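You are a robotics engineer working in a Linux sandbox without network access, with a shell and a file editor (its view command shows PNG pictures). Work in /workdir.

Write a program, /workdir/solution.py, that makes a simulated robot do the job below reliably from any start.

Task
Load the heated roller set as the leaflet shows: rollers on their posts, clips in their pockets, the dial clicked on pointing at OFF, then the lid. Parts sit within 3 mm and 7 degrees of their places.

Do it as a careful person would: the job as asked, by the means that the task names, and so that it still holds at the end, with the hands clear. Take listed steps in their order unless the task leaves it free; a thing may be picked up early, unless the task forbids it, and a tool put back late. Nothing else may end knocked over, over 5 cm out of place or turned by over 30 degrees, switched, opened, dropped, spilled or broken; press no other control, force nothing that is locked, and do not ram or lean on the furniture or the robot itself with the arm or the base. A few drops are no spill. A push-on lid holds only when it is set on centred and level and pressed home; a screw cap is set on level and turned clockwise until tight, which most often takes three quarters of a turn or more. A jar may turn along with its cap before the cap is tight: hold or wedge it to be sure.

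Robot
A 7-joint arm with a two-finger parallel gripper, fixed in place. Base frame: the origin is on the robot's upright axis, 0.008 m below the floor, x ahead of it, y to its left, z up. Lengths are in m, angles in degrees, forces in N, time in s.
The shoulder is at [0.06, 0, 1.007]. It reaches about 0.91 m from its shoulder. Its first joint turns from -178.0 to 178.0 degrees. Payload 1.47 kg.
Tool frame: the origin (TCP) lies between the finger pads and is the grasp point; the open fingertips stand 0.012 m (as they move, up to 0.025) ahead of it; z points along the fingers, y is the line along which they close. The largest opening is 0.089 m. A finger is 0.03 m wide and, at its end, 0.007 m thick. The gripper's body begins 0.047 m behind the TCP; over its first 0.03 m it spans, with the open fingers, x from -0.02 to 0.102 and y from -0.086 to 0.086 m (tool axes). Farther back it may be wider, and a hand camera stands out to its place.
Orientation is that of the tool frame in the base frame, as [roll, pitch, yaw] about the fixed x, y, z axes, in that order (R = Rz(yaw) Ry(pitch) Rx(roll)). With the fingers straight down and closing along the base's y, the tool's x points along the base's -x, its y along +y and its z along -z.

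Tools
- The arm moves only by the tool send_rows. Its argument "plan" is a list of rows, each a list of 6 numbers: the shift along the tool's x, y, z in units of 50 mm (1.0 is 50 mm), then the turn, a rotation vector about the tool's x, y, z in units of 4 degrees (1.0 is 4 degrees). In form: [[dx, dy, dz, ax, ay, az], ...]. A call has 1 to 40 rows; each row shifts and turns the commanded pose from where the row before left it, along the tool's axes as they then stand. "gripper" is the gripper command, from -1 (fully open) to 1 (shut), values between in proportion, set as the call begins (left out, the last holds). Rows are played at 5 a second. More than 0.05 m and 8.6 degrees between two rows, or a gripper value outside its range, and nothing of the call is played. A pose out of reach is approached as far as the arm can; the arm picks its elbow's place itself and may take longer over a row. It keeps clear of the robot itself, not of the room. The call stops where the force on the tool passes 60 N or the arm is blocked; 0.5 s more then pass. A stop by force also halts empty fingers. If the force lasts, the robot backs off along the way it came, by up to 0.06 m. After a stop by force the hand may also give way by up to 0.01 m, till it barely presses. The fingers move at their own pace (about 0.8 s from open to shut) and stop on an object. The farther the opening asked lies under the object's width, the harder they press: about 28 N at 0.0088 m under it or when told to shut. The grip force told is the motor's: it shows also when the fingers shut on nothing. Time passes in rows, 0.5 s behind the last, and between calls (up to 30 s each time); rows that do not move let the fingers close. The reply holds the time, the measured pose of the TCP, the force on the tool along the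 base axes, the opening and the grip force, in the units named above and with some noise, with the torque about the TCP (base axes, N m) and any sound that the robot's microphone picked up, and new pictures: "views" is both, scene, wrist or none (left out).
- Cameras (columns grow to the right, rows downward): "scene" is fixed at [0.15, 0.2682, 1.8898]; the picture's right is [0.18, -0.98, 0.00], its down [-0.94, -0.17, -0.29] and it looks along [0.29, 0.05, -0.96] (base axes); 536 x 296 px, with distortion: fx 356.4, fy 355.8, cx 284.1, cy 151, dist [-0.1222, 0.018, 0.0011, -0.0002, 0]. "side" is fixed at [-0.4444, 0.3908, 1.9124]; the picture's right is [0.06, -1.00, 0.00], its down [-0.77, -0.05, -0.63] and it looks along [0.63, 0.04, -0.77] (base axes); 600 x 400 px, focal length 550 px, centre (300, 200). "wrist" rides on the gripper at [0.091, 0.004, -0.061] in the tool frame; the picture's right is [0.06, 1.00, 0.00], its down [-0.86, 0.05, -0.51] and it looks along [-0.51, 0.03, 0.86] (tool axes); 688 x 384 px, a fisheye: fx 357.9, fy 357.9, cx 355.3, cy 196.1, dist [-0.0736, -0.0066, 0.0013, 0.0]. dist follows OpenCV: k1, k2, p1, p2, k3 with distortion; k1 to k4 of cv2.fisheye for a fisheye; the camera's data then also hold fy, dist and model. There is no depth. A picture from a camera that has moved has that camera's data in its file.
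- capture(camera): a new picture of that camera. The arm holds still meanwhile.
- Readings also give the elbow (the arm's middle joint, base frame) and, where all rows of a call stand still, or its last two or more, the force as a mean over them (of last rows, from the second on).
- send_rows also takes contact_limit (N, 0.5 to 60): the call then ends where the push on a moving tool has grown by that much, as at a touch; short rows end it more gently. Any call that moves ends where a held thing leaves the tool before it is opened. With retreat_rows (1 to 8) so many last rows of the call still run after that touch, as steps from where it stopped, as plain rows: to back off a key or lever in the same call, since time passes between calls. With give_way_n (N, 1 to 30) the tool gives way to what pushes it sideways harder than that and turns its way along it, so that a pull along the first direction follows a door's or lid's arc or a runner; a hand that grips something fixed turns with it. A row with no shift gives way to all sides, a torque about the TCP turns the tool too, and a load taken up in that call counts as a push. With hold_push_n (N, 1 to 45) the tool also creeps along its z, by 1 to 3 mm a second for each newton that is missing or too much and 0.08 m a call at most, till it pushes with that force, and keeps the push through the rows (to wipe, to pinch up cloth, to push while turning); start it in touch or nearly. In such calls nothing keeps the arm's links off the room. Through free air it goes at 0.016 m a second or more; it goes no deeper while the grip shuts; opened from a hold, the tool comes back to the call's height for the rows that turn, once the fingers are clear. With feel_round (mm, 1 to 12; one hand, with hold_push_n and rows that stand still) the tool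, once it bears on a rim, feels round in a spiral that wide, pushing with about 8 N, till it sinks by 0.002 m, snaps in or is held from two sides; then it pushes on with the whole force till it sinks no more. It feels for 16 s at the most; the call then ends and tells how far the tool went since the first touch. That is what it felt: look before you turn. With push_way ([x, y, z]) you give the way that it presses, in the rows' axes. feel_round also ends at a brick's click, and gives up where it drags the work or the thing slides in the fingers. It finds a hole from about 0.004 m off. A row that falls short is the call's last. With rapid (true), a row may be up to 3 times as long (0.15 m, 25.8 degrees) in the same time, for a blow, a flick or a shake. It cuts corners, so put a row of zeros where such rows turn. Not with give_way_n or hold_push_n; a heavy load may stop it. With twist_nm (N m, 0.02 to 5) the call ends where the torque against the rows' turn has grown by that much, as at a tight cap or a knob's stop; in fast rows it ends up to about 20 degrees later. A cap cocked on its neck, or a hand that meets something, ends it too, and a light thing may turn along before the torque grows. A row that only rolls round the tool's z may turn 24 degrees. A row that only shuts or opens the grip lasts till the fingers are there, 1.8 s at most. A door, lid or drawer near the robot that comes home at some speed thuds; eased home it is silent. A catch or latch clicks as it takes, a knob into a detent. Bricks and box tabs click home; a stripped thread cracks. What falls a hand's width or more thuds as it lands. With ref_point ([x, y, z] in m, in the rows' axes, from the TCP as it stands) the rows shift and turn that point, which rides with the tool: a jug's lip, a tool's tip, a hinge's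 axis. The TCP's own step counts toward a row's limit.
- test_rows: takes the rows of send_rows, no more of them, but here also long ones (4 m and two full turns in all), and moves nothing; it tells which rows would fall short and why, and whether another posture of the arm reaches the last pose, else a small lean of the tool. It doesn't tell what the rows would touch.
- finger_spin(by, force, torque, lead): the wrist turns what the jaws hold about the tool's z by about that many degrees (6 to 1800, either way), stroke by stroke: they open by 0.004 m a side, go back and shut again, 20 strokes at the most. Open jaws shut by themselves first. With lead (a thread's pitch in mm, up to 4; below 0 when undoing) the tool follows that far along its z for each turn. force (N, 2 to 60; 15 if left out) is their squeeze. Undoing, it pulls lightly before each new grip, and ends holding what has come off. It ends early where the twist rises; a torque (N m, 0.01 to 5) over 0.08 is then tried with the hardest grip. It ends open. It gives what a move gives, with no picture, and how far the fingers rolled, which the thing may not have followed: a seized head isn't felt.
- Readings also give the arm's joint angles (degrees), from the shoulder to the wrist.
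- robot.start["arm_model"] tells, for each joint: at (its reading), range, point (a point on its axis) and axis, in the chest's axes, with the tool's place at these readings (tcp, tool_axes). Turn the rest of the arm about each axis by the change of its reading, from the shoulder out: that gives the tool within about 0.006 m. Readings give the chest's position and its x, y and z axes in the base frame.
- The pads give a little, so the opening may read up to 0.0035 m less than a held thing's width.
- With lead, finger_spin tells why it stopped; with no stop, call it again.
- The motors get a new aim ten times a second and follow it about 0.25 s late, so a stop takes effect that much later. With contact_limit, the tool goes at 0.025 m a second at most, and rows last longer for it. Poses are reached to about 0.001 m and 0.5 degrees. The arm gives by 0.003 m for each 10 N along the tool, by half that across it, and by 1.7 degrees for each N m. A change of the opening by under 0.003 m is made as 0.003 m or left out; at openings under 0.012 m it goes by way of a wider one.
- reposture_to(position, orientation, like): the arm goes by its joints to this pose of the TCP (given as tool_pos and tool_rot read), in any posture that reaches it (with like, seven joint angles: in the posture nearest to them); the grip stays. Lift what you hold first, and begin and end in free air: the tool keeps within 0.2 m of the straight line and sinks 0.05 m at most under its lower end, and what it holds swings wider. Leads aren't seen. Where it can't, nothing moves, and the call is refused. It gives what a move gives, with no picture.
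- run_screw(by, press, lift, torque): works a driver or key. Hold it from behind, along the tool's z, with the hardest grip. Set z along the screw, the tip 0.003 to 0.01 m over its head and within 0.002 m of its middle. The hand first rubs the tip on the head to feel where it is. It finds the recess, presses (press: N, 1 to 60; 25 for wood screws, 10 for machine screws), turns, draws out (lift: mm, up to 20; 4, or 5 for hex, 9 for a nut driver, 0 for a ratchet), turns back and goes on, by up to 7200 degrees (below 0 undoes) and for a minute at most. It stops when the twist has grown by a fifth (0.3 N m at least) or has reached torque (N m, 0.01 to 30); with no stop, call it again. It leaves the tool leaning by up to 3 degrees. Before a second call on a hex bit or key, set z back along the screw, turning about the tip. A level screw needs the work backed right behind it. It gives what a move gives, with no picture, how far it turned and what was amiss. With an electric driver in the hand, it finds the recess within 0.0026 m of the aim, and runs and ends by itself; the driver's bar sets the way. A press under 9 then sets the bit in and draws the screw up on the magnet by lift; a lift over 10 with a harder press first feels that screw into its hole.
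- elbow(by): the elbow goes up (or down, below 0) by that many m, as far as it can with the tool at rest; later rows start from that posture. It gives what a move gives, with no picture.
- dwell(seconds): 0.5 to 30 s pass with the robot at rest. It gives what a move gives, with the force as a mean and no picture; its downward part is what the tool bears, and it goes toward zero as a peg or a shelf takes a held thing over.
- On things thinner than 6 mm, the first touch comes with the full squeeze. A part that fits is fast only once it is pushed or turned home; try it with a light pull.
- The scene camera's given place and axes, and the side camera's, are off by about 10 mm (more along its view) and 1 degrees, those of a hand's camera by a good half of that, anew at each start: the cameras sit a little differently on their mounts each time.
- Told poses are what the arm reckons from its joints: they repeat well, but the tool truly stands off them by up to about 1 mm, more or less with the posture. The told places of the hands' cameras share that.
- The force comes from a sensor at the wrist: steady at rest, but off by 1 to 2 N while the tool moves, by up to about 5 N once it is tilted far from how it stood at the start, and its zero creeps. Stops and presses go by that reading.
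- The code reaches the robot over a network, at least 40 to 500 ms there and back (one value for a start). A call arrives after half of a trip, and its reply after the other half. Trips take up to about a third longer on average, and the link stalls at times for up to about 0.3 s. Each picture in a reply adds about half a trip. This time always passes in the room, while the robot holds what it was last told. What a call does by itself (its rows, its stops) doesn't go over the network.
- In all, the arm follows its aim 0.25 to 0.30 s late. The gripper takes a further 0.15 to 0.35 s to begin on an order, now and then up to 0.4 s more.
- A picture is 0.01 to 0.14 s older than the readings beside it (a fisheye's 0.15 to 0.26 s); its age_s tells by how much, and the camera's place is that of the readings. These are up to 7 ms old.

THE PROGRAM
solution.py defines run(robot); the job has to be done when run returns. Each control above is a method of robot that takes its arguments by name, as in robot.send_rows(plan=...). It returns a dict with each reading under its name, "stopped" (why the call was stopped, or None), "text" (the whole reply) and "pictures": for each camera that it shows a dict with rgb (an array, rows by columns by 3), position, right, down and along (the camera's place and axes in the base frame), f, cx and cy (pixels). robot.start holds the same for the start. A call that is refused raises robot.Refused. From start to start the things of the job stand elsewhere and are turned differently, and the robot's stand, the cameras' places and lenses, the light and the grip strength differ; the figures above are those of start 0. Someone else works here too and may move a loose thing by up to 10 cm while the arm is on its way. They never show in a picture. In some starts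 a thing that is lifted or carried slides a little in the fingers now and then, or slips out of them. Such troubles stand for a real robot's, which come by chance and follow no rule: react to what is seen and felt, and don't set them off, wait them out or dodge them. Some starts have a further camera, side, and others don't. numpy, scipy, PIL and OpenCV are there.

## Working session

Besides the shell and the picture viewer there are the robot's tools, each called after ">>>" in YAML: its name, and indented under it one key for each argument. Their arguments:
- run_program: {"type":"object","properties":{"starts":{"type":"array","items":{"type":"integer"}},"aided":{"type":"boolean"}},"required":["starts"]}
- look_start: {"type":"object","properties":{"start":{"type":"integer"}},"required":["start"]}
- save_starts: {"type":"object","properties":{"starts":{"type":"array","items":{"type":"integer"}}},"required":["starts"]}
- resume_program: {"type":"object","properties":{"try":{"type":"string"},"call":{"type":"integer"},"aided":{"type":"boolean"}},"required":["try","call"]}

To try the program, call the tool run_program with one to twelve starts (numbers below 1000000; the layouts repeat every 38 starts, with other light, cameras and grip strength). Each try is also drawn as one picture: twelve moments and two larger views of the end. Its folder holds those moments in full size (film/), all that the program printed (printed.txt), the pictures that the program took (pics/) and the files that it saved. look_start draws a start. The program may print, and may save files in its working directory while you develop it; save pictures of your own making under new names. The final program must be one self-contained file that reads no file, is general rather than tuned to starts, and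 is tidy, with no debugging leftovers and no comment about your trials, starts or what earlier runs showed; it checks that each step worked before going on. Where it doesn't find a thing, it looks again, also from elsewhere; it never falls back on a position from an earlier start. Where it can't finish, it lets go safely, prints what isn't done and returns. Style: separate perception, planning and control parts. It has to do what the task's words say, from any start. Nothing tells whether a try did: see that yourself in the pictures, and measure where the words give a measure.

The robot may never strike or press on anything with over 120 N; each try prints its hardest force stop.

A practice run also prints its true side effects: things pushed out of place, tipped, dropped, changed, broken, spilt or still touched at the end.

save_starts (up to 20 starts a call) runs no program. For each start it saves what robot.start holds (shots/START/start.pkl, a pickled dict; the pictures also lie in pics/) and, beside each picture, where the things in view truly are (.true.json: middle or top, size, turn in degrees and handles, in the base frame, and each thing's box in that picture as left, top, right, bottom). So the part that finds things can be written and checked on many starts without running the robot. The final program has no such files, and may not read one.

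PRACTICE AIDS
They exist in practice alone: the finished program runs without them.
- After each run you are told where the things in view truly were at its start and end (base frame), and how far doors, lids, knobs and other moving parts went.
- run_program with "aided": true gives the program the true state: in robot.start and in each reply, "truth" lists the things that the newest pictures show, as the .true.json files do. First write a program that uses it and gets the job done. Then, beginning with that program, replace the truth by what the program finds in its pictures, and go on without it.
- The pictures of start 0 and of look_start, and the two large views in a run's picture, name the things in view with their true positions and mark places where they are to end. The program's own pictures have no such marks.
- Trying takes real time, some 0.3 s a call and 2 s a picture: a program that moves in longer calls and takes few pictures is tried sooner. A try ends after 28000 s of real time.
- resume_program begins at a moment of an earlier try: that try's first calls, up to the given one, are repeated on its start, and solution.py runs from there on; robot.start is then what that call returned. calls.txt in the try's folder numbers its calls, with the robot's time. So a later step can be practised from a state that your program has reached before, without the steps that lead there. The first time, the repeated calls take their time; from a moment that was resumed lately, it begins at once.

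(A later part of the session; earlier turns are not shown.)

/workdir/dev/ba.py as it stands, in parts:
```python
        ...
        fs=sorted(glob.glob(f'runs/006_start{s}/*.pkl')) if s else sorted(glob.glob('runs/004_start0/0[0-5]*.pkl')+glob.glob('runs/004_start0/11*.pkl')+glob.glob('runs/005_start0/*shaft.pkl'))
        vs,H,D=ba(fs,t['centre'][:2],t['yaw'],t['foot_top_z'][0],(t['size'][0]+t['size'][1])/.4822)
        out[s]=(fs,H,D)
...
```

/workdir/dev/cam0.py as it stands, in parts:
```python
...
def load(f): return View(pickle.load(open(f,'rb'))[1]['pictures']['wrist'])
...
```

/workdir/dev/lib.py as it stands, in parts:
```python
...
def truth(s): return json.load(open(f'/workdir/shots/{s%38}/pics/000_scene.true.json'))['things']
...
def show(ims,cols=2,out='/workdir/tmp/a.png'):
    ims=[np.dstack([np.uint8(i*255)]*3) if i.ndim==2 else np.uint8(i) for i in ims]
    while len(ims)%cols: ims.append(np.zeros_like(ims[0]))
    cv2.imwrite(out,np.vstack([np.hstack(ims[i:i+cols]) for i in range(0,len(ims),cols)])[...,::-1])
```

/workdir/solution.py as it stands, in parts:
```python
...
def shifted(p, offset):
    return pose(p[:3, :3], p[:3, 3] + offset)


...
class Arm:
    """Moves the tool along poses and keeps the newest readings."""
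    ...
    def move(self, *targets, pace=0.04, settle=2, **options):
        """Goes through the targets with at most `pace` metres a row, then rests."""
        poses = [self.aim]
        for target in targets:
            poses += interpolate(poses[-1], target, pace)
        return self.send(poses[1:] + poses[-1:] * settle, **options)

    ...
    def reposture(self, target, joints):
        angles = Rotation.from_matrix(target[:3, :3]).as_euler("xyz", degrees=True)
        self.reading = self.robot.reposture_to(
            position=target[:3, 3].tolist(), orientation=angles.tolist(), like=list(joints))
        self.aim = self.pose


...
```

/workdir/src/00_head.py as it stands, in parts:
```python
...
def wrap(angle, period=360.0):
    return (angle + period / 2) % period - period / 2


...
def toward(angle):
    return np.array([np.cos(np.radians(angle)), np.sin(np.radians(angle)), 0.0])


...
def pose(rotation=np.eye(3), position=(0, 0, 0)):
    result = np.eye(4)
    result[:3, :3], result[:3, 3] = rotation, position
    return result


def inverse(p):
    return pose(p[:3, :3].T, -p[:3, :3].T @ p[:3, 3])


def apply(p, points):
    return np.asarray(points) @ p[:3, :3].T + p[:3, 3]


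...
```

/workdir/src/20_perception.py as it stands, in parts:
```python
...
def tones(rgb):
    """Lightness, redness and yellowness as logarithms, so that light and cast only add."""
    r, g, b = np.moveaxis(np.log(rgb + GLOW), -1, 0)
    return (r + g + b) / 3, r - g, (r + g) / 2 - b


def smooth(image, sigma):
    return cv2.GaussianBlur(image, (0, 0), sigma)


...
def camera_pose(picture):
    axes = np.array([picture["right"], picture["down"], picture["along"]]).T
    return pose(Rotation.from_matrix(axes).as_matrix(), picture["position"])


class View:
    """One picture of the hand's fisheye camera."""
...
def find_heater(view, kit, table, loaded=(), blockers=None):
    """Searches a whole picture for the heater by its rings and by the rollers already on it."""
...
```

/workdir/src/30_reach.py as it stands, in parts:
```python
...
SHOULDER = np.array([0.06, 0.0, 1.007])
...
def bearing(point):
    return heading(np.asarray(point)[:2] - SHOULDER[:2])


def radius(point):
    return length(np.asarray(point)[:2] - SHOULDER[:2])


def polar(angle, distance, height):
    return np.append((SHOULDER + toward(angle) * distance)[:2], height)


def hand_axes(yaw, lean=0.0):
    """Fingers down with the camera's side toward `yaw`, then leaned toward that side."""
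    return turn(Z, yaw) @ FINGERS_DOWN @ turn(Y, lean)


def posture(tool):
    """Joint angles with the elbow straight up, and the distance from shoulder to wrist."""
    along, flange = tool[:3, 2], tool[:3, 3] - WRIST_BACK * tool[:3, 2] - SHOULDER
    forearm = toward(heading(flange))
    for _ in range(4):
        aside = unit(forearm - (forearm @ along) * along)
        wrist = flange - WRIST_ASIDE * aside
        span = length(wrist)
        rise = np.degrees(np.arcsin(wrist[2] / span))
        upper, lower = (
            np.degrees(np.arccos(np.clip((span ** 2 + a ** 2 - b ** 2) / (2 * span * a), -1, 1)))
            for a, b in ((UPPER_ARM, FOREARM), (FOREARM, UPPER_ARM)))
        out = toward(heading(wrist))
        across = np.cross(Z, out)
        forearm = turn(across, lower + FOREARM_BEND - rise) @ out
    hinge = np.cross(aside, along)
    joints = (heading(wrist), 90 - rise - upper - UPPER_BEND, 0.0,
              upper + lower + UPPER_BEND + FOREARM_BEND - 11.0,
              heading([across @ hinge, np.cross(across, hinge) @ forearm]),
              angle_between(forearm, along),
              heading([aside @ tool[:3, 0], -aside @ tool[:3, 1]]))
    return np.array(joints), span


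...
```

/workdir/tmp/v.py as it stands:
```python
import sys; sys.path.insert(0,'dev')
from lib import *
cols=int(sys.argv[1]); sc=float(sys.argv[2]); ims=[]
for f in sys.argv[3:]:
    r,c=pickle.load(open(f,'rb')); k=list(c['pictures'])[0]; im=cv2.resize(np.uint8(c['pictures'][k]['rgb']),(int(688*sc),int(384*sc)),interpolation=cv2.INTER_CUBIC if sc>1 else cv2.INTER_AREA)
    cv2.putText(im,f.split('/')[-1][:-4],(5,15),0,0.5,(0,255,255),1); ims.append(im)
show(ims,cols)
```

View /workdir/tmp/a.png

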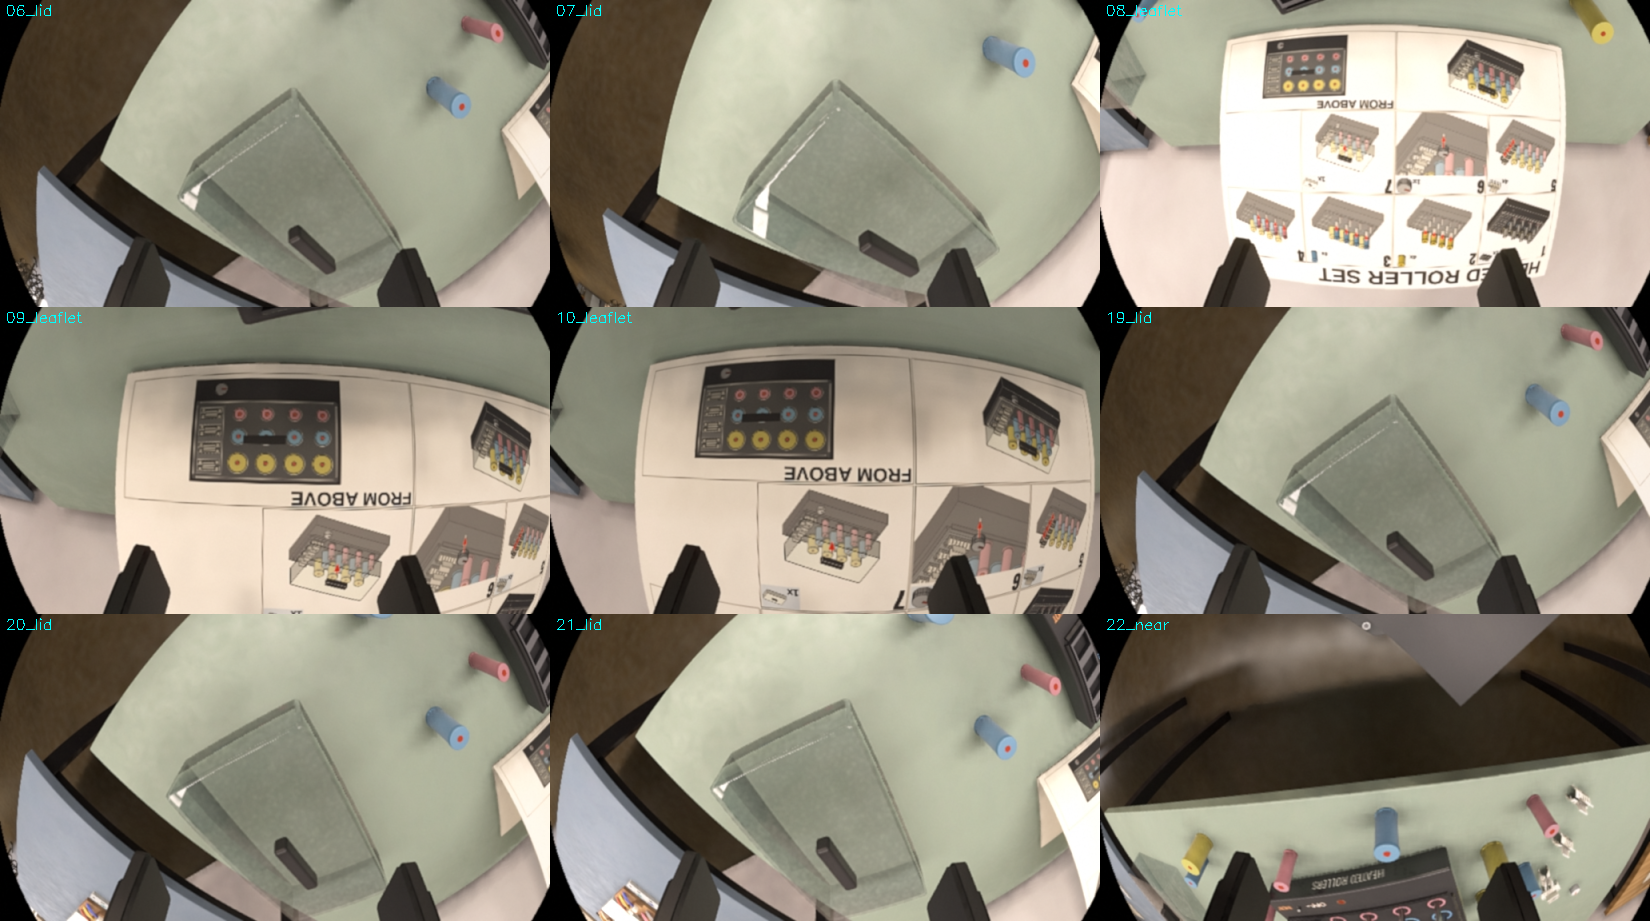

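```bash
cd /workdir && sed -i 's/ + FOREARM_BEND - 11.0,/ + FOREARM_BEND,/' src/30_reach.py && cat > tmp/t.py <<'E'
import sys; sys.path.insert(0,'dev')
from lib import *
for r,z,lean,dy in [(.36,1.12,10,0),(.40,1.12,15,0),(.42,1.12,20,0),(.45,1.12,20,0),(.6,1.12,30,0),(.66,1.12,30,0),(.7,1.12,30,0),(.66,1.14,35,0),(.55,1.05,20,70),(.45,1.05,20,70),(.38,1.05,10,70),(.8,.85,25,0),(.85,.85,35,0),(.85,.95,35,0),(.9,.85,45,0),(.95,.85,55,0),(.3,.95,0,0),(.26,.8,0,0),(.26,.95,0,0),(.3,1.0,0,0),(.22,.8,0,0)]:
    T=pose(hand_axes(dy,lean),polar(0,r,z)); cam=apply(T,[.091,0,-.061]); d=T[:3,:3]@[-.51,0,.86]
    print(r,z,lean,dy,*posture(T),cam,cam+d*(.74-cam[2])/d[2])
st=pickle.load(open('shots/0/start.pkl','rb')); print(st['arm_model']['range'])
import collections
for s in range(38):
    T=truth(s); h=T[0]; st=pickle.load(open(f'shots/{s}/start.pkl','rb')); c=st['pictures']['scene']; g=np.array(c['position'])+np.array(c['along'])*(.74-c['position'][2])/c['along'][2]
    P=np.array([t['centre'] for t in T[1:]]); b=[wrap(bearing(p)-bearing(h['centre'])) for p in P]
    print(s,round(bearing(h['centre'])),round(radius(h['centre']),2),round(bearing(g)),round(radius(g),2),round(min(b)),round(max(b)),round(min(map(radius,P)),2),round(max(map(radius,P)),2),end=' | ')
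E
python tmp/t.py
```

```text
0.36 1.12 10 0 [  0.    -30.422   0.    122.743  -0.     77.679   0.   ] 0.41982950962875365 [0.499 0.    1.196] [ 0.327 -0.     0.74 ]
0.4 1.12 15 0 [  0.    -26.829   0.    121.965  -0.     69.863   0.   ] 0.4231506743533765 [0.532 0.    1.202] [ 0.402 -0.     0.74 ]
0.42 1.12 20 0 [  0.    -26.831   0.    124.069  -0.     62.762   0.   ] 0.4141242476905302 [0.545 0.    1.208] [ 0.456 -0.     0.74 ]
0.45 1.12 20 0 [  0.    -21.007   0.    119.423  -0.     61.584   0.   ] 0.4338770100986026 [0.575 0.    1.208] [ 0.486 -0.     0.74 ]
0.6 1.12 30 0 [  0.      1.388   0.    101.842  -0.     46.771   0.   ] 0.5021054161396464 [0.708 0.    1.218] [ 0.703 -0.     0.74 ]
0.66 1.12 30 0 [ 0.    13.603  0.    86.491 -0.    49.906  0.   ] 0.5522713981678381 [0.768 0.    1.218] [ 0.763 -0.     0.74 ]
0.7 1.12 30 0 [ 0.    22.747  0.    73.661 -0.    53.593  0.   ] 0.5867420751737944 [0.808 0.    1.218] [ 0.803 -0.     0.74 ]
0.66 1.14 35 0 [ 0.    10.54   0.    90.073 -0.    44.387  0.   ] 0.5414068685159008 [0.76  0.    1.242] [ 0.798 -0.     0.74 ]
0.55 1.05 20 70 [ -7.785   9.56    0.     94.544  20.515  72.593 -83.439] 0.5271182113639539 [0.632 0.061 1.138] [ 0.606 -0.01   0.74 ]
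0.45 1.05 20 70 [ -9.458  -9.648   0.    116.408  20.895  70.677 -86.052] 0.4463259186859433 [0.532 0.061 1.138] [ 0.506 -0.01   0.74 ]
0.38 1.05 10 70 [ -5.697 -21.674   0.    125.78   10.112  73.643 -78.399] 0.4066809175905832 [0.467 0.074 1.126] [ 0.417 -0.063  0.74 ]
0.8 0.85 25 0 [ 0.    60.731  0.    52.336 -0.    41.933  0.   ] 0.6277703185724266 [0.917 0.    0.944] [ 0.896 -0.     0.74 ]
0.85 0.85 35 0 [ 0.    74.007  0.    33.427 -0.    37.566  0.   ] 0.6461876993699637 [0.95  0.    0.952] [ 0.966 -0.     0.74 ]
0.85 0.95 35 0 [ 0.    70.907  0.    22.91  -0.    51.183  0.   ] 0.6541204215514126 [0.95  0.    1.052] [ 0.973 -0.     0.74 ]
0.9 0.85 45 0 [ 0.    82.927  0.    22.91  -0.    29.163  0.   ] 0.67272203074995 [0.981 0.    0.957] [ 1.037 -0.     0.74 ]
0.95 0.85 55 0 [-0.    86.136  0.    22.91  -0.    15.954  0.   ] 0.7085145374074577 [1.012 0.    0.96 ] [ 1.111 -0.     0.74 ]
0.3 0.95 0 0 [  0.    -33.307   0.    149.884  -0.     63.423   0.   ] 0.2935984332383912 [0.451 0.    1.011] [ 0.29 -0.    0.74]
0.26 0.8 0 0 [  0.    -21.995   0.    170.497  -0.     31.499   0.   ] 0.18825525225090942 [0.411 0.    0.861] [ 0.339 -0.     0.74 ]
0.26 0.95 0 0 [  0.    -43.139   0.    155.715  -0.     67.425   0.   ] 0.2643483308062116 [0.411 0.    1.011] [ 0.25 -0.    0.74]
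0.3 1.0 0 0 [  0.    -35.183   0.    142.826  -0.     72.357   0.   ] 0.3281463697803706 [0.451 0.    1.061] [ 0.261 -0.     0.74 ]
0.22 0.8 0 0 [  0.    -33.621   0.    177.997  -0.     35.624   0.   ] 0.14939892904581878 [0.371 0.    0.861] [ 0.299 -0.     0.74 ]
[[-175.0, 175.0], [-116.0, 118.0], [-175.0, 175.0], [-3.0, 181.0], [-175.0, 175.0], [-95.0, 178.0], [-175.0, 175.0]]
0 42 0.55 37 0.54 -33 41 0.36 0.69 | 1 18 0.63 13 0.57 -22 43 0.44 0.83 | 2 -16 0.41 -25 0.33 -39 52 0.26 0.57 | 3 29 0.49 26 0.57 -28 50 0.34 0.67 | 4 32 0.57 21 0.56 -30 43 0.41 0.68 | 5 39 0.6 35 0.48 -29 33 0.43 0.78 | 6 35 0.6 31 0.48 -25 39 0.4 0.76 | 7 19 0.48 15 0.51 -32 58 0.32 0.75 | 8 35 0.51 35 0.43 -28 45 0.35 0.66 | 9 46 0.45 38 0.45 -35 53 0.32 0.68 | 10 48 0.38 36 0.42 -43 48 0.34 0.6 | 11 37 0.49 35 0.41 -34 45 0.38 0.6 | 12 50 0.48 50 0.46 -29 56 0.37 0.68 | 13 27 0.6 24 0.56 -32 48 0.42 0.7 | 14 52 0.5 39 0.45 -36 45 0.43 0.68 | 15 21 0.4 9 0.4 -48 60 0.26 0.61 | 16 36 0.6 24 0.57 -30 38 0.47 0.74 | 17 51 0.63 45 0.51 -33 43 0.44 0.76 | 18 48 0.59 47 0.51 -30 43 0.38 0.67 | 19 52 0.45 53 0.46 -42 55 0.35 0.63 | 20 29 0.44 24 0.5 -36 57 0.27 0.68 | 21 59 0.51 59 0.46 -47 47 0.35 0.66 | 22 30 0.45 24 0.45 -45 50 0.34 0.62 | 23 34 0.6 20 0.56 -33 39 0.46 0.75 | 24 16 0.5 8 0.56 -33 48 0.36 0.7 | 25 34 0.43 30 0.41 -47 57 0.33 0.68 | 26 33 0.55 19 0.52 -39 37 0.41 0.67 | 27 36 0.56 24 0.63 -32 44 0.45 0.8 | 28 48 0.52 45 0.62 -33 43 0.48 0.74 | 29 27 0.47 28 0.45 -27 51 0.33 0.69 | 30 34 0.42 20 0.47 -33 53 0.29 0.63 | 31 23 0.55 13 0.5 -31 41 0.41 0.69 | 32 34 0.46 27 0.51 -29 46 0.37 0.7 | 33 -2 0.49 -2 0.47 -30 44 0.35 0.73 | 34 6 0.38 -10 0.4 -47 53 0.26 0.61 | 35 38 0.52 34 0.55 -36 51 0.41 0.76 | 36 48 0.44 43 0.44 -39 45 0.32 0.71 | 37 56 0.51 43 0.46 -32 46 0.43 0.72 | 
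```

```bash
cd /workdir && cat > tmp/t.py <<'E'
import sys; sys.path.insert(0,'dev')
from lib import *
ims=[]; out={}
for s in range(38):
    T=truth(s); h=T[0]; st=pickle.load(open(f'shots/{s}/start.pkl','rb')); c=st['pictures']['scene']; C=camera_pose(c); tz=h['foot_top_z'][0]
    b=bearing(h['centre']); cell=.003
    us=np.arange(-.85,.85,cell); vs=np.arange(1.1,0.0,-cell); U,V=np.meshgrid(us,vs)
    def td(z):
        P=SHOULDER*(1,1,0)+V[...,None]*toward(b)+U[...,None]*toward(b-90)+Z*z
        L=apply(inverse(C),P); x=L[...,:2]/L[...,2:]; r2=(x**2).sum(-1,keepdims=True); d=c.get('dist',[0]*5); px=x*(1+d[0]*r2+d[1]*r2**2)*[c['f'],c.get('fy',c['f'])]+[c['cx'],c['cy']]
        return cv2.remap(np.uint8(c['rgb']),px.astype(np.float32),None,cv2.INTER_LINEAR),P
    im,P=td(tz+.085); l,r,y=tones(im.astype(np.float32)); green=smooth((r<-.02).astype(np.float32),1.5)
    best=(-9,)
    for a in range(0,180,5):
        g=np.mgrid[-25:26,-25:26]*cell; u=g[1]*np.cos(np.radians(a))+g[0]*np.sin(np.radians(a)); v=-g[1]*np.sin(np.radians(a))+g[0]*np.cos(np.radians(a))
        k=((abs(u)<.04)&(abs(v)<.008)).astype(np.float32); ks=[((abs(u)<.05)&(abs(v-sg*.03)<.01)).astype(np.float32) for sg in (1,-1)]+[((abs(u-sg*.062)<.008)&(abs(v)<.01)).astype(np.float32) for sg in (1,-1)]
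        sc=np.min([cv2.filter2D(l,-1,kk/kk.sum()) for kk in ks],0)-cv2.filter2D(l,-1,k/k.sum())+np.min([cv2.filter2D(green,-1,kk/kk.sum()) for kk in ks],0)*.5
        sc[U<.15]=-9
        j,i=np.unravel_index(sc.argmax(),sc.shape)
        if sc[j,i]>best[0]: best=(sc[j,i],j,i,a)
    _,j,i,a=best; p=P[j,i]; yaw=b-90-a
    print(f'{s}: r={radius(p):.2f} az={wrap(bearing(p)-b):.0f} d={wrap(yaw-bearing(p),180):.0f} q={best[0]:.1f}',end=' | ')
    cv2.circle(im,(int(i),int(j)),20,(255,0,0),2); cv2.circle(im,(len(us)//2,len(vs)),int(.72/cell),(255,255,0),1); cv2.putText(im,str(s),(5,30),0,1,(255,255,0),2); ims.append(cv2.resize(im,None,fx=.48,fy=.48,interpolation=cv2.INTER_AREA))
show(ims,6)
E
python tmp/t.py
```

```text
0: r=0.83 az=-37 d=37 q=1.0 | 1: r=1.11 az=-11 d=81 q=1.4 | 2: r=0.73 az=-42 d=-53 q=0.8 | 3: r=1.03 az=-55 d=75 q=1.6 | 4: r=1.39 az=-38 d=38 q=1.6 | 5: r=1.13 az=-13 d=-52 q=1.0 | 6: r=0.70 az=-33 d=48 q=1.1 | 7: r=0.77 az=-36 d=-54 q=1.2 | 8: r=0.47 az=-33 d=18 q=1.1 | 9: r=0.73 az=-35 d=50 q=1.1 | 10: r=0.71 az=-41 d=46 q=1.2 | 11: r=0.62 az=-37 d=52 q=1.0 | 12: r=0.75 az=-36 d=-49 q=1.0 | 13: r=0.84 az=-30 d=40 q=1.2 | 14: r=0.81 az=-35 d=35 q=0.9 | 15: r=0.70 az=-35 d=60 q=0.5 | 16: r=1.17 az=-19 d=84 q=1.3 | 17: r=0.72 az=-35 d=45 q=1.0 | 18: r=0.69 az=-36 d=31 q=1.1 | 19: r=0.15 az=-89 d=-36 q=1.4 | 20: r=0.58 az=-52 d=7 q=1.2 | 21: r=0.51 az=-42 d=-3 q=1.4 | 22: r=0.75 az=-39 d=24 q=1.1 | 23: r=0.77 az=-41 d=16 q=1.0 | 24: r=0.75 az=-34 d=39 q=1.0 | 25: r=0.75 az=-41 d=61 q=0.8 | 26: r=0.74 az=-42 d=67 q=1.1 | 27: r=0.75 az=-39 d=-36 q=1.0 | 28: r=0.81 az=-37 d=27 q=1.1 | 29: r=0.74 az=-31 d=46 q=1.1 | 30: r=0.78 az=-32 d=-48 q=1.0 | 31: r=1.13 az=-32 d=-28 q=0.8 | 32: r=0.65 az=-40 d=40 q=1.1 | 33: r=0.89 az=-72 d=-88 q=1.0 | 34: r=0.61 az=-45 d=-45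 q=0.9 | 35: r=1.39 az=-38 d=48 q=2.0 | 36: r=0.85 az=-90 d=-20 q=1.4 | 37: r=1.15 az=-47 d=27 q=1.4 | 
```

View /workdir/tmp/a.png

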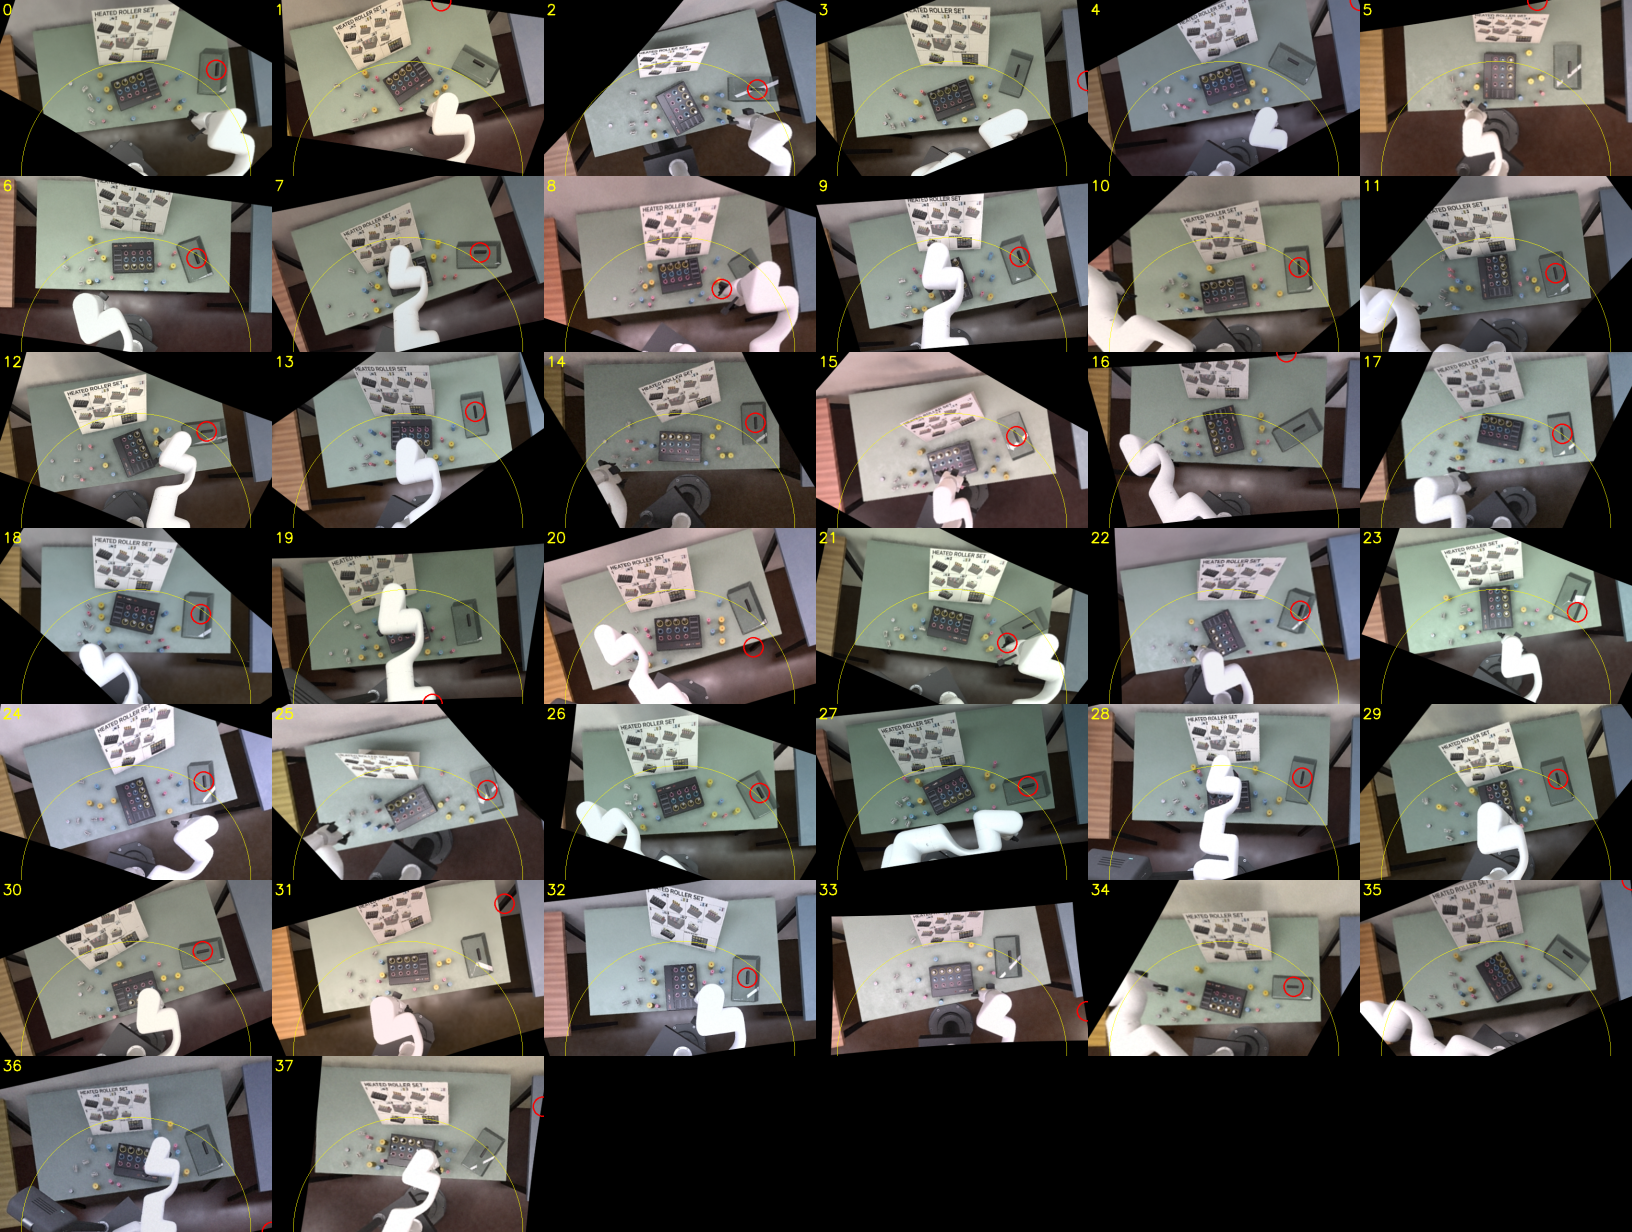

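```bash
cd /workdir && cat > dev/exp2.py <<'E'

def run(robot):
    arm=Arm(robot); c=robot.start['pictures']['scene']; g=np.array(c['position'])+np.array(c['along'])*(.74-c['position'][2])/c['along'][2]
    p=arm.pose; arm.move(shifted(p,Z*max(0,1.12-p[2,3])),settle=0)
    def station(b,r,lean,z=1.12,dy=0): return pose(hand_axes(b+dy,lean),polar(b,r,z))
    T=station(bearing(g),.42,20); arm.reposture(T,posture(T)[0]); arm.move(T,settle=3)
    def snap(): return View(robot.capture(camera='wrist')['pictures']['wrist'],arm.pose,arm.gap,np.eye(4),None)
    kit=Kit(.975); v=snap(); f=find_heater(v,kit,.74); H=f.pose[:3,3]; b=bearing(H); print('heater',H,f.support)
    cam=inverse(v.tool)@v.told
    def look(t,yaw,lean,d):
        R=hand_axes(yaw,lean); return pose(R,t-R@(cam[:3,3]+d*cam[:3,2]))
    for db,r,lean in [(40,.42,20),(75,.42,20),(58,.64,30),(28,.64,30),(0,.64,30),(-36,.66,30),(-42,.42,20)]:
        arm.move(station(b+db,r,lean),settle=3); snap()
    for dy,lean in [(-100,25),(-35,0),(35,25),(100,0)]:
        T=look(H+Z*.046,b+dy,lean,.33)
        if T[2,3]<1.0: T=look(H+Z*.046,b+dy,lean,.36)
        arm.move(T,settle=3); snap()
E
cat src/*.py dev/exp2.py dev/hook.py > solution.py
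```

```text
(no output)
```

>>> run_program:
  starts: [1,4,35,13,15,34]

```text
start 1: the program ran to its end; ended at 44 s after 26 calls; force stops 0; side effects: none; picture: runs/010_start1/film.png
truly, at the start (base frame, m): roller heater middle [0.655, 0.197, 0.791], turned -36.0 degrees; large heated roller middle [0.605, 0.47, 0.778], turned -147.0 degrees; large heated roller middle [0.404, 0.337, 0.778], turned -22.0 degrees; large heated roller middle [0.635, 0.002, 0.778], turned 173.0 degrees; large heated roller middle [0.686, -0.038, 0.778], turned -61.0 degrees; medium heated roller middle [0.558, 0.068, 0.778], turned 117.0 degrees; medium heated roller middle [0.746, -0.028, 0.778], turned -55.0 degrees; medium heated roller middle [0.781, 0.023, 0.778], turned -90.0 degrees; medium heated roller middle [0.517, 0.448, 0.778], turned -3.0 degrees; small heated roller middle [0.519, 0.391, 0.778], turned -89.0 degrees; small heated roller middle [0.601, 0.39, 0.778], turned -89.0 degrees; small heated roller middle [0.883, 0.138, 0.778], turned 13.0 degrees; small heated roller middle [0.466, 0.18, 0.778], turned -126.0 degrees; white roller clip middle [0.354, 0.395, 0.766], turned 165.0 degrees; white roller clip middle [0.304, 0.44, 0.766], turned -51.0 degrees; white roller clip middle [0.463, 0.483, 0.766], turned 97.0 degrees
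truly, at the end (base frame, m): roller heater middle [0.655, 0.197, 0.791], turned -36.0 degrees; large heated roller middle [0.605, 0.47, 0.778], turned -147.0 degrees; large heated roller middle [0.404, 0.337, 0.778], turned -22.0 degrees; large heated roller middle [0.635, 0.002, 0.778], turned 173.0 degrees; large heated roller middle [0.686, -0.038, 0.778], turned -61.0 degrees; medium heated roller middle [0.558, 0.068, 0.778], turned 117.0 degrees; medium heated roller middle [0.746, -0.028, 0.778], turned -55.0 degrees; medium heated roller middle [0.781, 0.023, 0.778], turned -90.0 degrees; medium heated roller middle [0.517, 0.448, 0.778], turned -3.0 degrees; small heated roller middle [0.519, 0.391, 0.778], turned -89.0 degrees; small heated roller middle [0.601, 0.39, 0.778], turned -89.0 degrees; small heated roller middle [0.883, 0.138, 0.778], turned 13.0 degrees; small heated roller middle [0.466, 0.18, 0.778], turned -126.0 degrees; white roller clip middle [0.354, 0.395, 0.766], turned 165.0 degrees; white roller clip middle [0.304, 0.44, 0.766], turned -51.0 degrees; white roller clip middle [0.463, 0.483, 0.766], turned 97.0 degrees
heater [0.6518 0.2116 0.7171] 0.9345668986354794
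 cpu 1

start 4: the program ran to its end; ended at 48 s after 26 calls; force stops 0; side effects: none; picture: runs/010_start4/film.png
truly, at the start (base frame, m): roller heater middle [0.544, 0.297, 0.786], turned -41.0 degrees; large heated roller middle [0.465, 0.161, 0.772], turned -55.0 degrees; large heated roller middle [0.644, 0.143, 0.772], turned 143.0 degrees; large heated roller middle [0.526, 0.108, 0.772], turned -81.0 degrees; large heated roller middle [0.642, 0.05, 0.772], turned 67.0 degrees; medium heated roller middle [0.704, 0.205, 0.772], turned -52.0 degrees; medium heated roller middle [0.434, 0.44, 0.772], turned 42.0 degrees; medium heated roller middle [0.602, 0.011, 0.772], turned -119.0 degrees; medium heated roller middle [0.439, 0.539, 0.772], turned -25.0 degrees; small heated roller middle [0.278, 0.47, 0.772], turned -84.0 degrees; small heated roller middle [0.285, 0.431, 0.772], turned -91.0 degrees; small heated roller middle [0.344, 0.425, 0.772], turned 61.0 degrees; small heated roller middle [0.325, 0.307, 0.772], turned 105.0 degrees; white roller clip middle [0.197, 0.49, 0.759], turned 37.0 degrees; white roller clip middle [0.213, 0.557, 0.759], turned 65.0 degrees; white roller clip middle [0.318, 0.601, 0.759], turned 16.0 degrees
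truly, at the end (base frame, m): roller heater middle [0.544, 0.297, 0.786], turned -41.0 degrees; large heated roller middle [0.465, 0.161, 0.772], turned -55.0 degrees; large heated roller middle [0.644, 0.143, 0.772], turned 143.0 degrees; large heated roller middle [0.526, 0.108, 0.772], turned -81.0 degrees; large heated roller middle [0.642, 0.05, 0.772], turned 67.0 degrees; medium heated roller middle [0.704, 0.205, 0.772], turned -52.0 degrees; medium heated roller middle [0.434, 0.44, 0.772], turned 42.0 degrees; medium heated roller middle [0.602, 0.011, 0.772], turned -119.0 degrees; medium heated roller middle [0.439, 0.539, 0.772], turned -25.0 degrees; small heated roller middle [0.278, 0.47, 0.772], turned -84.0 degrees; small heated roller middle [0.285, 0.431, 0.772], turned -91.0 degrees; small heated roller middle [0.344, 0.425, 0.772], turned 61.0 degrees; small heated roller middle [0.325, 0.307, 0.772], turned 105.0 degrees; white roller clip middle [0.197, 0.49, 0.759], turned 37.0 degrees; white roller clip middle [0.213, 0.557, 0.759], turned 65.0 degrees; white roller clip middle [0.318, 0.601, 0.759], turned 16.0 degrees
heater [0.5482 0.2975 0.7423] 0.9720901479032827
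 cpu 1

start 35: the program ran to its end; ended at 41 s after 26 calls; force stops 0; side effects: none; picture: runs/010_start35/film.png
truly, at the start (base frame, m): roller heater middle [0.471, 0.319, 0.78], turned -112.0 degrees; large heated roller middle [0.292, 0.406, 0.767], turned -26.0 degrees; large heated roller middle [0.405, 0.616, 0.767], turned -45.0 degrees; large heated roller middle [0.624, 0.013, 0.767], turned 141.0 degrees; large heated roller middle [0.191, 0.391, 0.767], turned 87.0 degrees; medium heated roller middle [0.566, 0.095, 0.767], turned 56.0 degrees; medium heated roller middle [0.593, 0.202, 0.767], turned 154.0 degrees; medium heated roller middle [0.23, 0.445, 0.767], turned -43.0 degrees; medium heated roller middle [0.625, 0.104, 0.767], turned 89.0 degrees; small heated roller middle [0.66, 0.271, 0.767], turned -6.0 degrees; small heated roller middle [0.754, 0.309, 0.767], turned 32.0 degrees; small heated roller middle [0.309, 0.499, 0.767], turned 155.0 degrees; small heated roller middle [0.265, 0.37, 0.767], turned 64.0 degrees; white roller clip middle [0.073, 0.528, 0.754], turned -96.0 degrees; white roller clip middle [0.091, 0.6, 0.754], turned -50.0 degrees; white roller clip middle [0.243, 0.522, 0.754], turned -135.0 degrees
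truly, at the end (base frame, m): roller heater middle [0.471, 0.319, 0.78], turned -112.0 degrees; large heated roller middle [0.292, 0.406, 0.767], turned -26.0 degrees; large heated roller middle [0.405, 0.616, 0.767], turned -45.0 degrees; large heated roller middle [0.624, 0.013, 0.767], turned 141.0 degrees; large heated roller middle [0.191, 0.391, 0.767], turned 87.0 degrees; medium heated roller middle [0.566, 0.095, 0.767], turned 56.0 degrees; medium heated roller middle [0.593, 0.202, 0.767], turned 154.0 degrees; medium heated roller middle [0.23, 0.445, 0.767], turned -43.0 degrees; medium heated roller middle [0.625, 0.104, 0.767], turned 89.0 degrees; small heated roller middle [0.66, 0.271, 0.767], turned -6.0 degrees; small heated roller middle [0.754, 0.309, 0.767], turned 32.0 degrees; small heated roller middle [0.309, 0.499, 0.767], turned 155.0 degrees; small heated roller middle [0.265, 0.37, 0.767], turned 64.0 degrees; white roller clip middle [0.073, 0.528, 0.754], turned -96.0 degrees; white roller clip middle [0.091, 0.6, 0.754], turned -50.0 degrees; white roller clip middle [0.243, 0.522, 0.754], turned -135.0 degrees
heater [0.4652 0.3174 0.716 ] 0.9766200145919838
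 cpu 1

start 13: the program ran to its end; ended at 52 s after 26 calls; force stops 0; side effects: none; picture: runs/010_start13/film.png
truly, at the start (base frame, m): roller heater middle [0.591, 0.27, 0.787], turned 118.0 degrees; large heated roller middle [0.529, 0.054, 0.774], turned -35.0 degrees; large heated roller middle [0.568, -0.043, 0.774], turned -87.0 degrees; large heated roller middle [0.351, 0.322, 0.774], turned -139.0 degrees; large heated roller middle [0.65, 0.002, 0.774], turned -15.0 degrees; medium heated roller middle [0.373, 0.416, 0.774], turned -160.0 degrees; medium heated roller middle [0.504, 0.012, 0.774], turned -52.0 degrees; medium heated roller middle [0.483, 0.511, 0.774], turned -84.0 degrees; medium heated roller middle [0.759, 0.045, 0.774], turned 10.0 degrees; small heated roller middle [0.652, 0.073, 0.774], turned -175.0 degrees; small heated roller middle [0.293, 0.413, 0.774], turned -145.0 degrees; small heated roller middle [0.386, 0.271, 0.774], turned -55.0 degrees; small heated roller middle [0.501, 0.442, 0.774], turned 76.0 degrees; white roller clip middle [0.201, 0.532, 0.762], turned -46.0 degrees; white roller clip middle [0.268, 0.466, 0.762], turned -54.0 degrees; white roller clip middle [0.323, 0.476, 0.762], turned -26.0 degrees
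truly, at the end (base frame, m): roller heater middle [0.591, 0.27, 0.787], turned 118.0 degrees; large heated roller middle [0.529, 0.054, 0.774], turned -35.0 degrees; large heated roller middle [0.568, -0.043, 0.774], turned -87.0 degrees; large heated roller middle [0.351, 0.322, 0.774], turned -139.0 degrees; large heated roller middle [0.65, 0.002, 0.774], turned -15.0 degrees; medium heated roller middle [0.373, 0.416, 0.774], turned -160.0 degrees; medium heated roller middle [0.504, 0.012, 0.774], turned -52.0 degrees; medium heated roller middle [0.483, 0.511, 0.774], turned -84.0 degrees; medium heated roller middle [0.759, 0.045, 0.774], turned 10.0 degrees; small heated roller middle [0.652, 0.073, 0.774], turned -175.0 degrees; small heated roller middle [0.293, 0.413, 0.774], turned -145.0 degrees; small heated roller middle [0.386, 0.271, 0.774], turned -55.0 degrees; small heated roller middle [0.501, 0.442, 0.774], turned 76.0 degrees; white roller clip middle [0.201, 0.532, 0.762], turned -46.0 degrees; white roller clip middle [0.268, 0.466, 0.762], turned -54.0 degrees; white roller clip middle [0.323, 0.476, 0.762], turned -26.0 degrees
heater [0.5911 0.2688 0.7144] 0.9661575658332328
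 cpu 1

start 15: the program ran to its end; ended at 41 s after 26 calls; force stops 0; side effects: none; picture: runs/010_start15/film.png
truly, at the start (base frame, m): roller heater middle [0.434, 0.144, 0.791], turned -51.0 degrees; large heated roller middle [0.484, -0.213, 0.777], turned 9.0 degrees; large heated roller middle [0.276, 0.364, 0.777], turned -177.0 degrees; large heated roller middle [0.421, 0.357, 0.777], turned -83.0 degrees; large heated roller middle [0.494, -0.122, 0.777], turned 98.0 degrees; medium heated roller middle [0.566, -0.12, 0.777], turned 169.0 degrees; medium heated roller middle [0.578, -0.026, 0.777], turned -109.0 degrees; medium heated roller middle [0.298, 0.293, 0.777], turned -74.0 degrees; medium heated roller middle [0.441, -0.091, 0.777], turned -25.0 degrees; small heated roller middle [0.219, 0.308, 0.777], turned -52.0 degrees; small heated roller middle [0.231, 0.255, 0.777], turned -15.0 degrees; small heated roller middle [0.67, -0.055, 0.777], turned -49.0 degrees; small heated roller middle [0.317, 0.026, 0.777], turned -150.0 degrees; white roller clip middle [0.129, 0.431, 0.764], turned 141.0 degrees; white roller clip middle [0.164, 0.377, 0.764], turned -73.0 degrees; white roller clip middle [0.182, 0.443, 0.764], turned -29.0 degrees
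truly, at the end (base frame, m): roller heater middle [0.434, 0.144, 0.791], turned -51.0 degrees; large heated roller middle [0.484, -0.213, 0.777], turned 9.0 degrees; large heated roller middle [0.276, 0.364, 0.777], turned -177.0 degrees; large heated roller middle [0.421, 0.357, 0.777], turned -83.0 degrees; large heated roller middle [0.494, -0.122, 0.777], turned 98.0 degrees; medium heated roller middle [0.566, -0.12, 0.777], turned 169.0 degrees; medium heated roller middle [0.578, -0.026, 0.777], turned -109.0 degrees; medium heated roller middle [0.298, 0.293, 0.777], turned -74.0 degrees; medium heated roller middle [0.441, -0.091, 0.777], turned -25.0 degrees; small heated roller middle [0.219, 0.308, 0.777], turned -52.0 degrees; small heated roller middle [0.231, 0.255, 0.777], turned -15.0 degrees; small heated roller middle [0.67, -0.055, 0.777], turned -49.0 degrees; small heated roller middle [0.317, 0.026, 0.777], turned -150.0 degrees; white roller clip middle [0.129, 0.431, 0.764], turned 141.0 degrees; white roller clip middle [0.164, 0.377, 0.764], turned -73.0 degrees; white roller clip middle [0.182, 0.443, 0.764], turned -29.0 degrees
heater [ 0.3138 -0.3315  0.7474] 0.10686702984688123
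 cpu 1

start 34: the program ran to its end; ended at 41 s after 26 calls; force stops 0; side effects: none; picture: runs/010_start34/film.png
truly, at the start (base frame, m): roller heater middle [0.439, 0.041, 0.783], turned 82.0 degrees; large heated roller middle [0.614, 0.223, 0.77], turned -172.0 degrees; large heated roller middle [0.359, 0.244, 0.77], turned -149.0 degrees; large heated roller middle [0.536, -0.133, 0.77], turned -102.0 degrees; large heated roller middle [0.507, -0.234, 0.77], turned 26.0 degrees; medium heated roller middle [0.387, -0.129, 0.77], turned 176.0 degrees; medium heated roller middle [0.467, 0.336, 0.77], turned 161.0 degrees; medium heated roller middle [0.433, -0.321, 0.77], turned -111.0 degrees; medium heated roller middle [0.654, -0.152, 0.77], turned -57.0 degrees; small heated roller middle [0.392, -0.193, 0.77], turned 75.0 degrees; small heated roller middle [0.292, 0.128, 0.77], turned -38.0 degrees; small heated roller middle [0.448, 0.255, 0.77], turned 53.0 degrees; small heated roller middle [0.393, 0.296, 0.77], turned -51.0 degrees; white roller clip middle [0.323, 0.42, 0.757], turned 17.0 degrees; white roller clip middle [0.268, 0.353, 0.757], turned -106.0 degrees; white roller clip middle [0.314, 0.299, 0.757], turned -95.0 degrees
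truly, at the end (base frame, m): roller heater middle [0.439, 0.041, 0.783], turned 82.0 degrees; large heated roller middle [0.614, 0.223, 0.77], turned -172.0 degrees; large heated roller middle [0.359, 0.244, 0.77], turned -149.0 degrees; large heated roller middle [0.536, -0.133, 0.77], turned -102.0 degrees; large heated roller middle [0.507, -0.234, 0.77], turned 26.0 degrees; medium heated roller middle [0.387, -0.129, 0.77], turned 176.0 degrees; medium heated roller middle [0.467, 0.336, 0.77], turned 161.0 degrees; medium heated roller middle [0.433, -0.321, 0.77], turned -111.0 degrees; medium heated roller middle [0.654, -0.152, 0.77], turned -57.0 degrees; small heated roller middle [0.392, -0.193, 0.77], turned 75.0 degrees; small heated roller middle [0.292, 0.128, 0.77], turned -38.0 degrees; small heated roller middle [0.448, 0.255, 0.77], turned 53.0 degrees; small heated roller middle [0.393, 0.296, 0.77], turned -51.0 degrees; white roller clip middle [0.323, 0.42, 0.757], turned 17.0 degrees; white roller clip middle [0.268, 0.353, 0.757], turned -106.0 degrees; white roller clip middle [0.314, 0.299, 0.757], turned -95.0 degrees
heater [0.4271 0.0476 0.7037] 0.8832879281377716
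 cpu 1
```

```bash
cd /workdir && python tmp/v.py 3 0.8 runs/010_start15/p0004.pkl runs/010_start1/p00{06,08,10,12,14,16,18,20,22,24,26}.pkl; grep -v picture runs/010_start34/log.txt | cut -c1-200
```

```text
  #1 t=1.2 send3  p=[0.4369, 0.3066, 1.1193] r=[-180.0, 0.0, 180.0] F=[-0.1, 0.3, -0.4] gap=0.0888 g=0.1 q=[34, 2, 5, 89, 0, 88, -141]  
  #2 t=4.8 repo0  p=[0.4743, -0.0716, 1.1197] r=[179.9, -20.0, -9.7] F=[-0.3, 0.3, 0.3] gap=0.0888 g=0.1 q=[-10, -27, 0, 124, 0, 63, 0]  
  #3 t=6.2 send4  p=[0.4735, -0.0713, 1.1198] r=[-180.0, -20.0, -9.7] F=[-0.19, 0.34, 0.31] gap=0.0888 g=0.0 q=[-10, -27, 0, 124, 0, 63, 0]  
heater [0.4271 0.0476 0.7037] 0.8832879281377716
  #5 t=10.1 send14  p=[0.3439, 0.3093, 1.1207] r=[-179.8, -20.0, 47.4] F=[-0.34, 0.42, 0.16] gap=0.0888 g=0.0 q=[19, -29, 22, 124, 15, 64, -12]  
  #7 t=12.8 send10  p=[0.1157, 0.4174, 1.1212] r=[-179.8, -20.3, 82.4] F=[-0.42, 0.02, 0.07] gap=0.0888 g=0.1 q=[38, -33, 32, 123, 24, 67, -19]  
  #9 t=15.7 send11  p=[0.3276, 0.5826, 1.1207] r=[179.9, -30.1, 65.4] F=[0.14, 0.33, 0.21] gap=0.0888 g=0.0 q=[27, 13, 44, 92, -13, 49, 8]  
  #11 t=18.9 send12  p=[0.5819, 0.3704, 1.1204] r=[-179.8, -30.0, 35.1] F=[0.06, -0.07, 0.41] gap=0.0888 g=0.0 q=[9, 11, 29, 92, -8, 49, 5]  
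  #13 t=21.8 send11  p=[0.6944, 0.0825, 1.1206] r=[180.0, -29.7, 7.1] F=[-0.1, 0.05, 0.24] gap=0.0888 g=0.0 q=[-6, 10, 15, 92, -4, 49, 3]  
  #15 t=25.3 send14  p=[0.6379, -0.3164, 1.1198] r=[-179.8, -29.9, -28.6] F=[-0.27, 0.06, 0.16] gap=0.0888 g=0.1 q=[-30, 13, 2, 87, 0, 50, 0]  
  #17 t=28.1 send10  p=[0.4047, -0.2382, 1.1195] r=[-179.7, -19.7, -34.8] F=[-0.49, 0.43, 0.13] gap=0.0888 g=0.1 q=[-32, -27, -2, 124, -1, 63, 1]  
  #19 t=31.2 send12  p=[0.4359, 0.0749, 1.0183] r=[-180.0, -25.0, -92.9] F=[-0.17, 0.35, -0.03] gap=0.0888 g=0.0 q=[-42, -22, 58, 122, -5, 78, 107]  
  #21 t=34.5 send13  p=[0.5084, 0.0141, 1.0047] r=[-179.8, -0.1, -27.6] F=[-0.12, 0.09, 0.17] gap=0.0888 g=0.1 q=[-35, -7, 35, 117, 4, 69, 26]  
  #23 t=37.8 send13  p=[0.4007, 0.036, 1.0176] r=[-179.7, -24.8, 42.1] F=[-0.21, 0.21, 0.39] gap=0.0888 g=0.1 q=[-15, -42, 9, 150, 29, 59, -62]  
  #25 t=41.2 send13  p=[0.3924, 0.1305, 1.0047] r=[180.0, 0.0, 107.1] F=[-0.02, 0.15, 0.16] gap=0.0888 g=0.1 q=[-2, -25, 20, 133, 9, 70, -94]  
```

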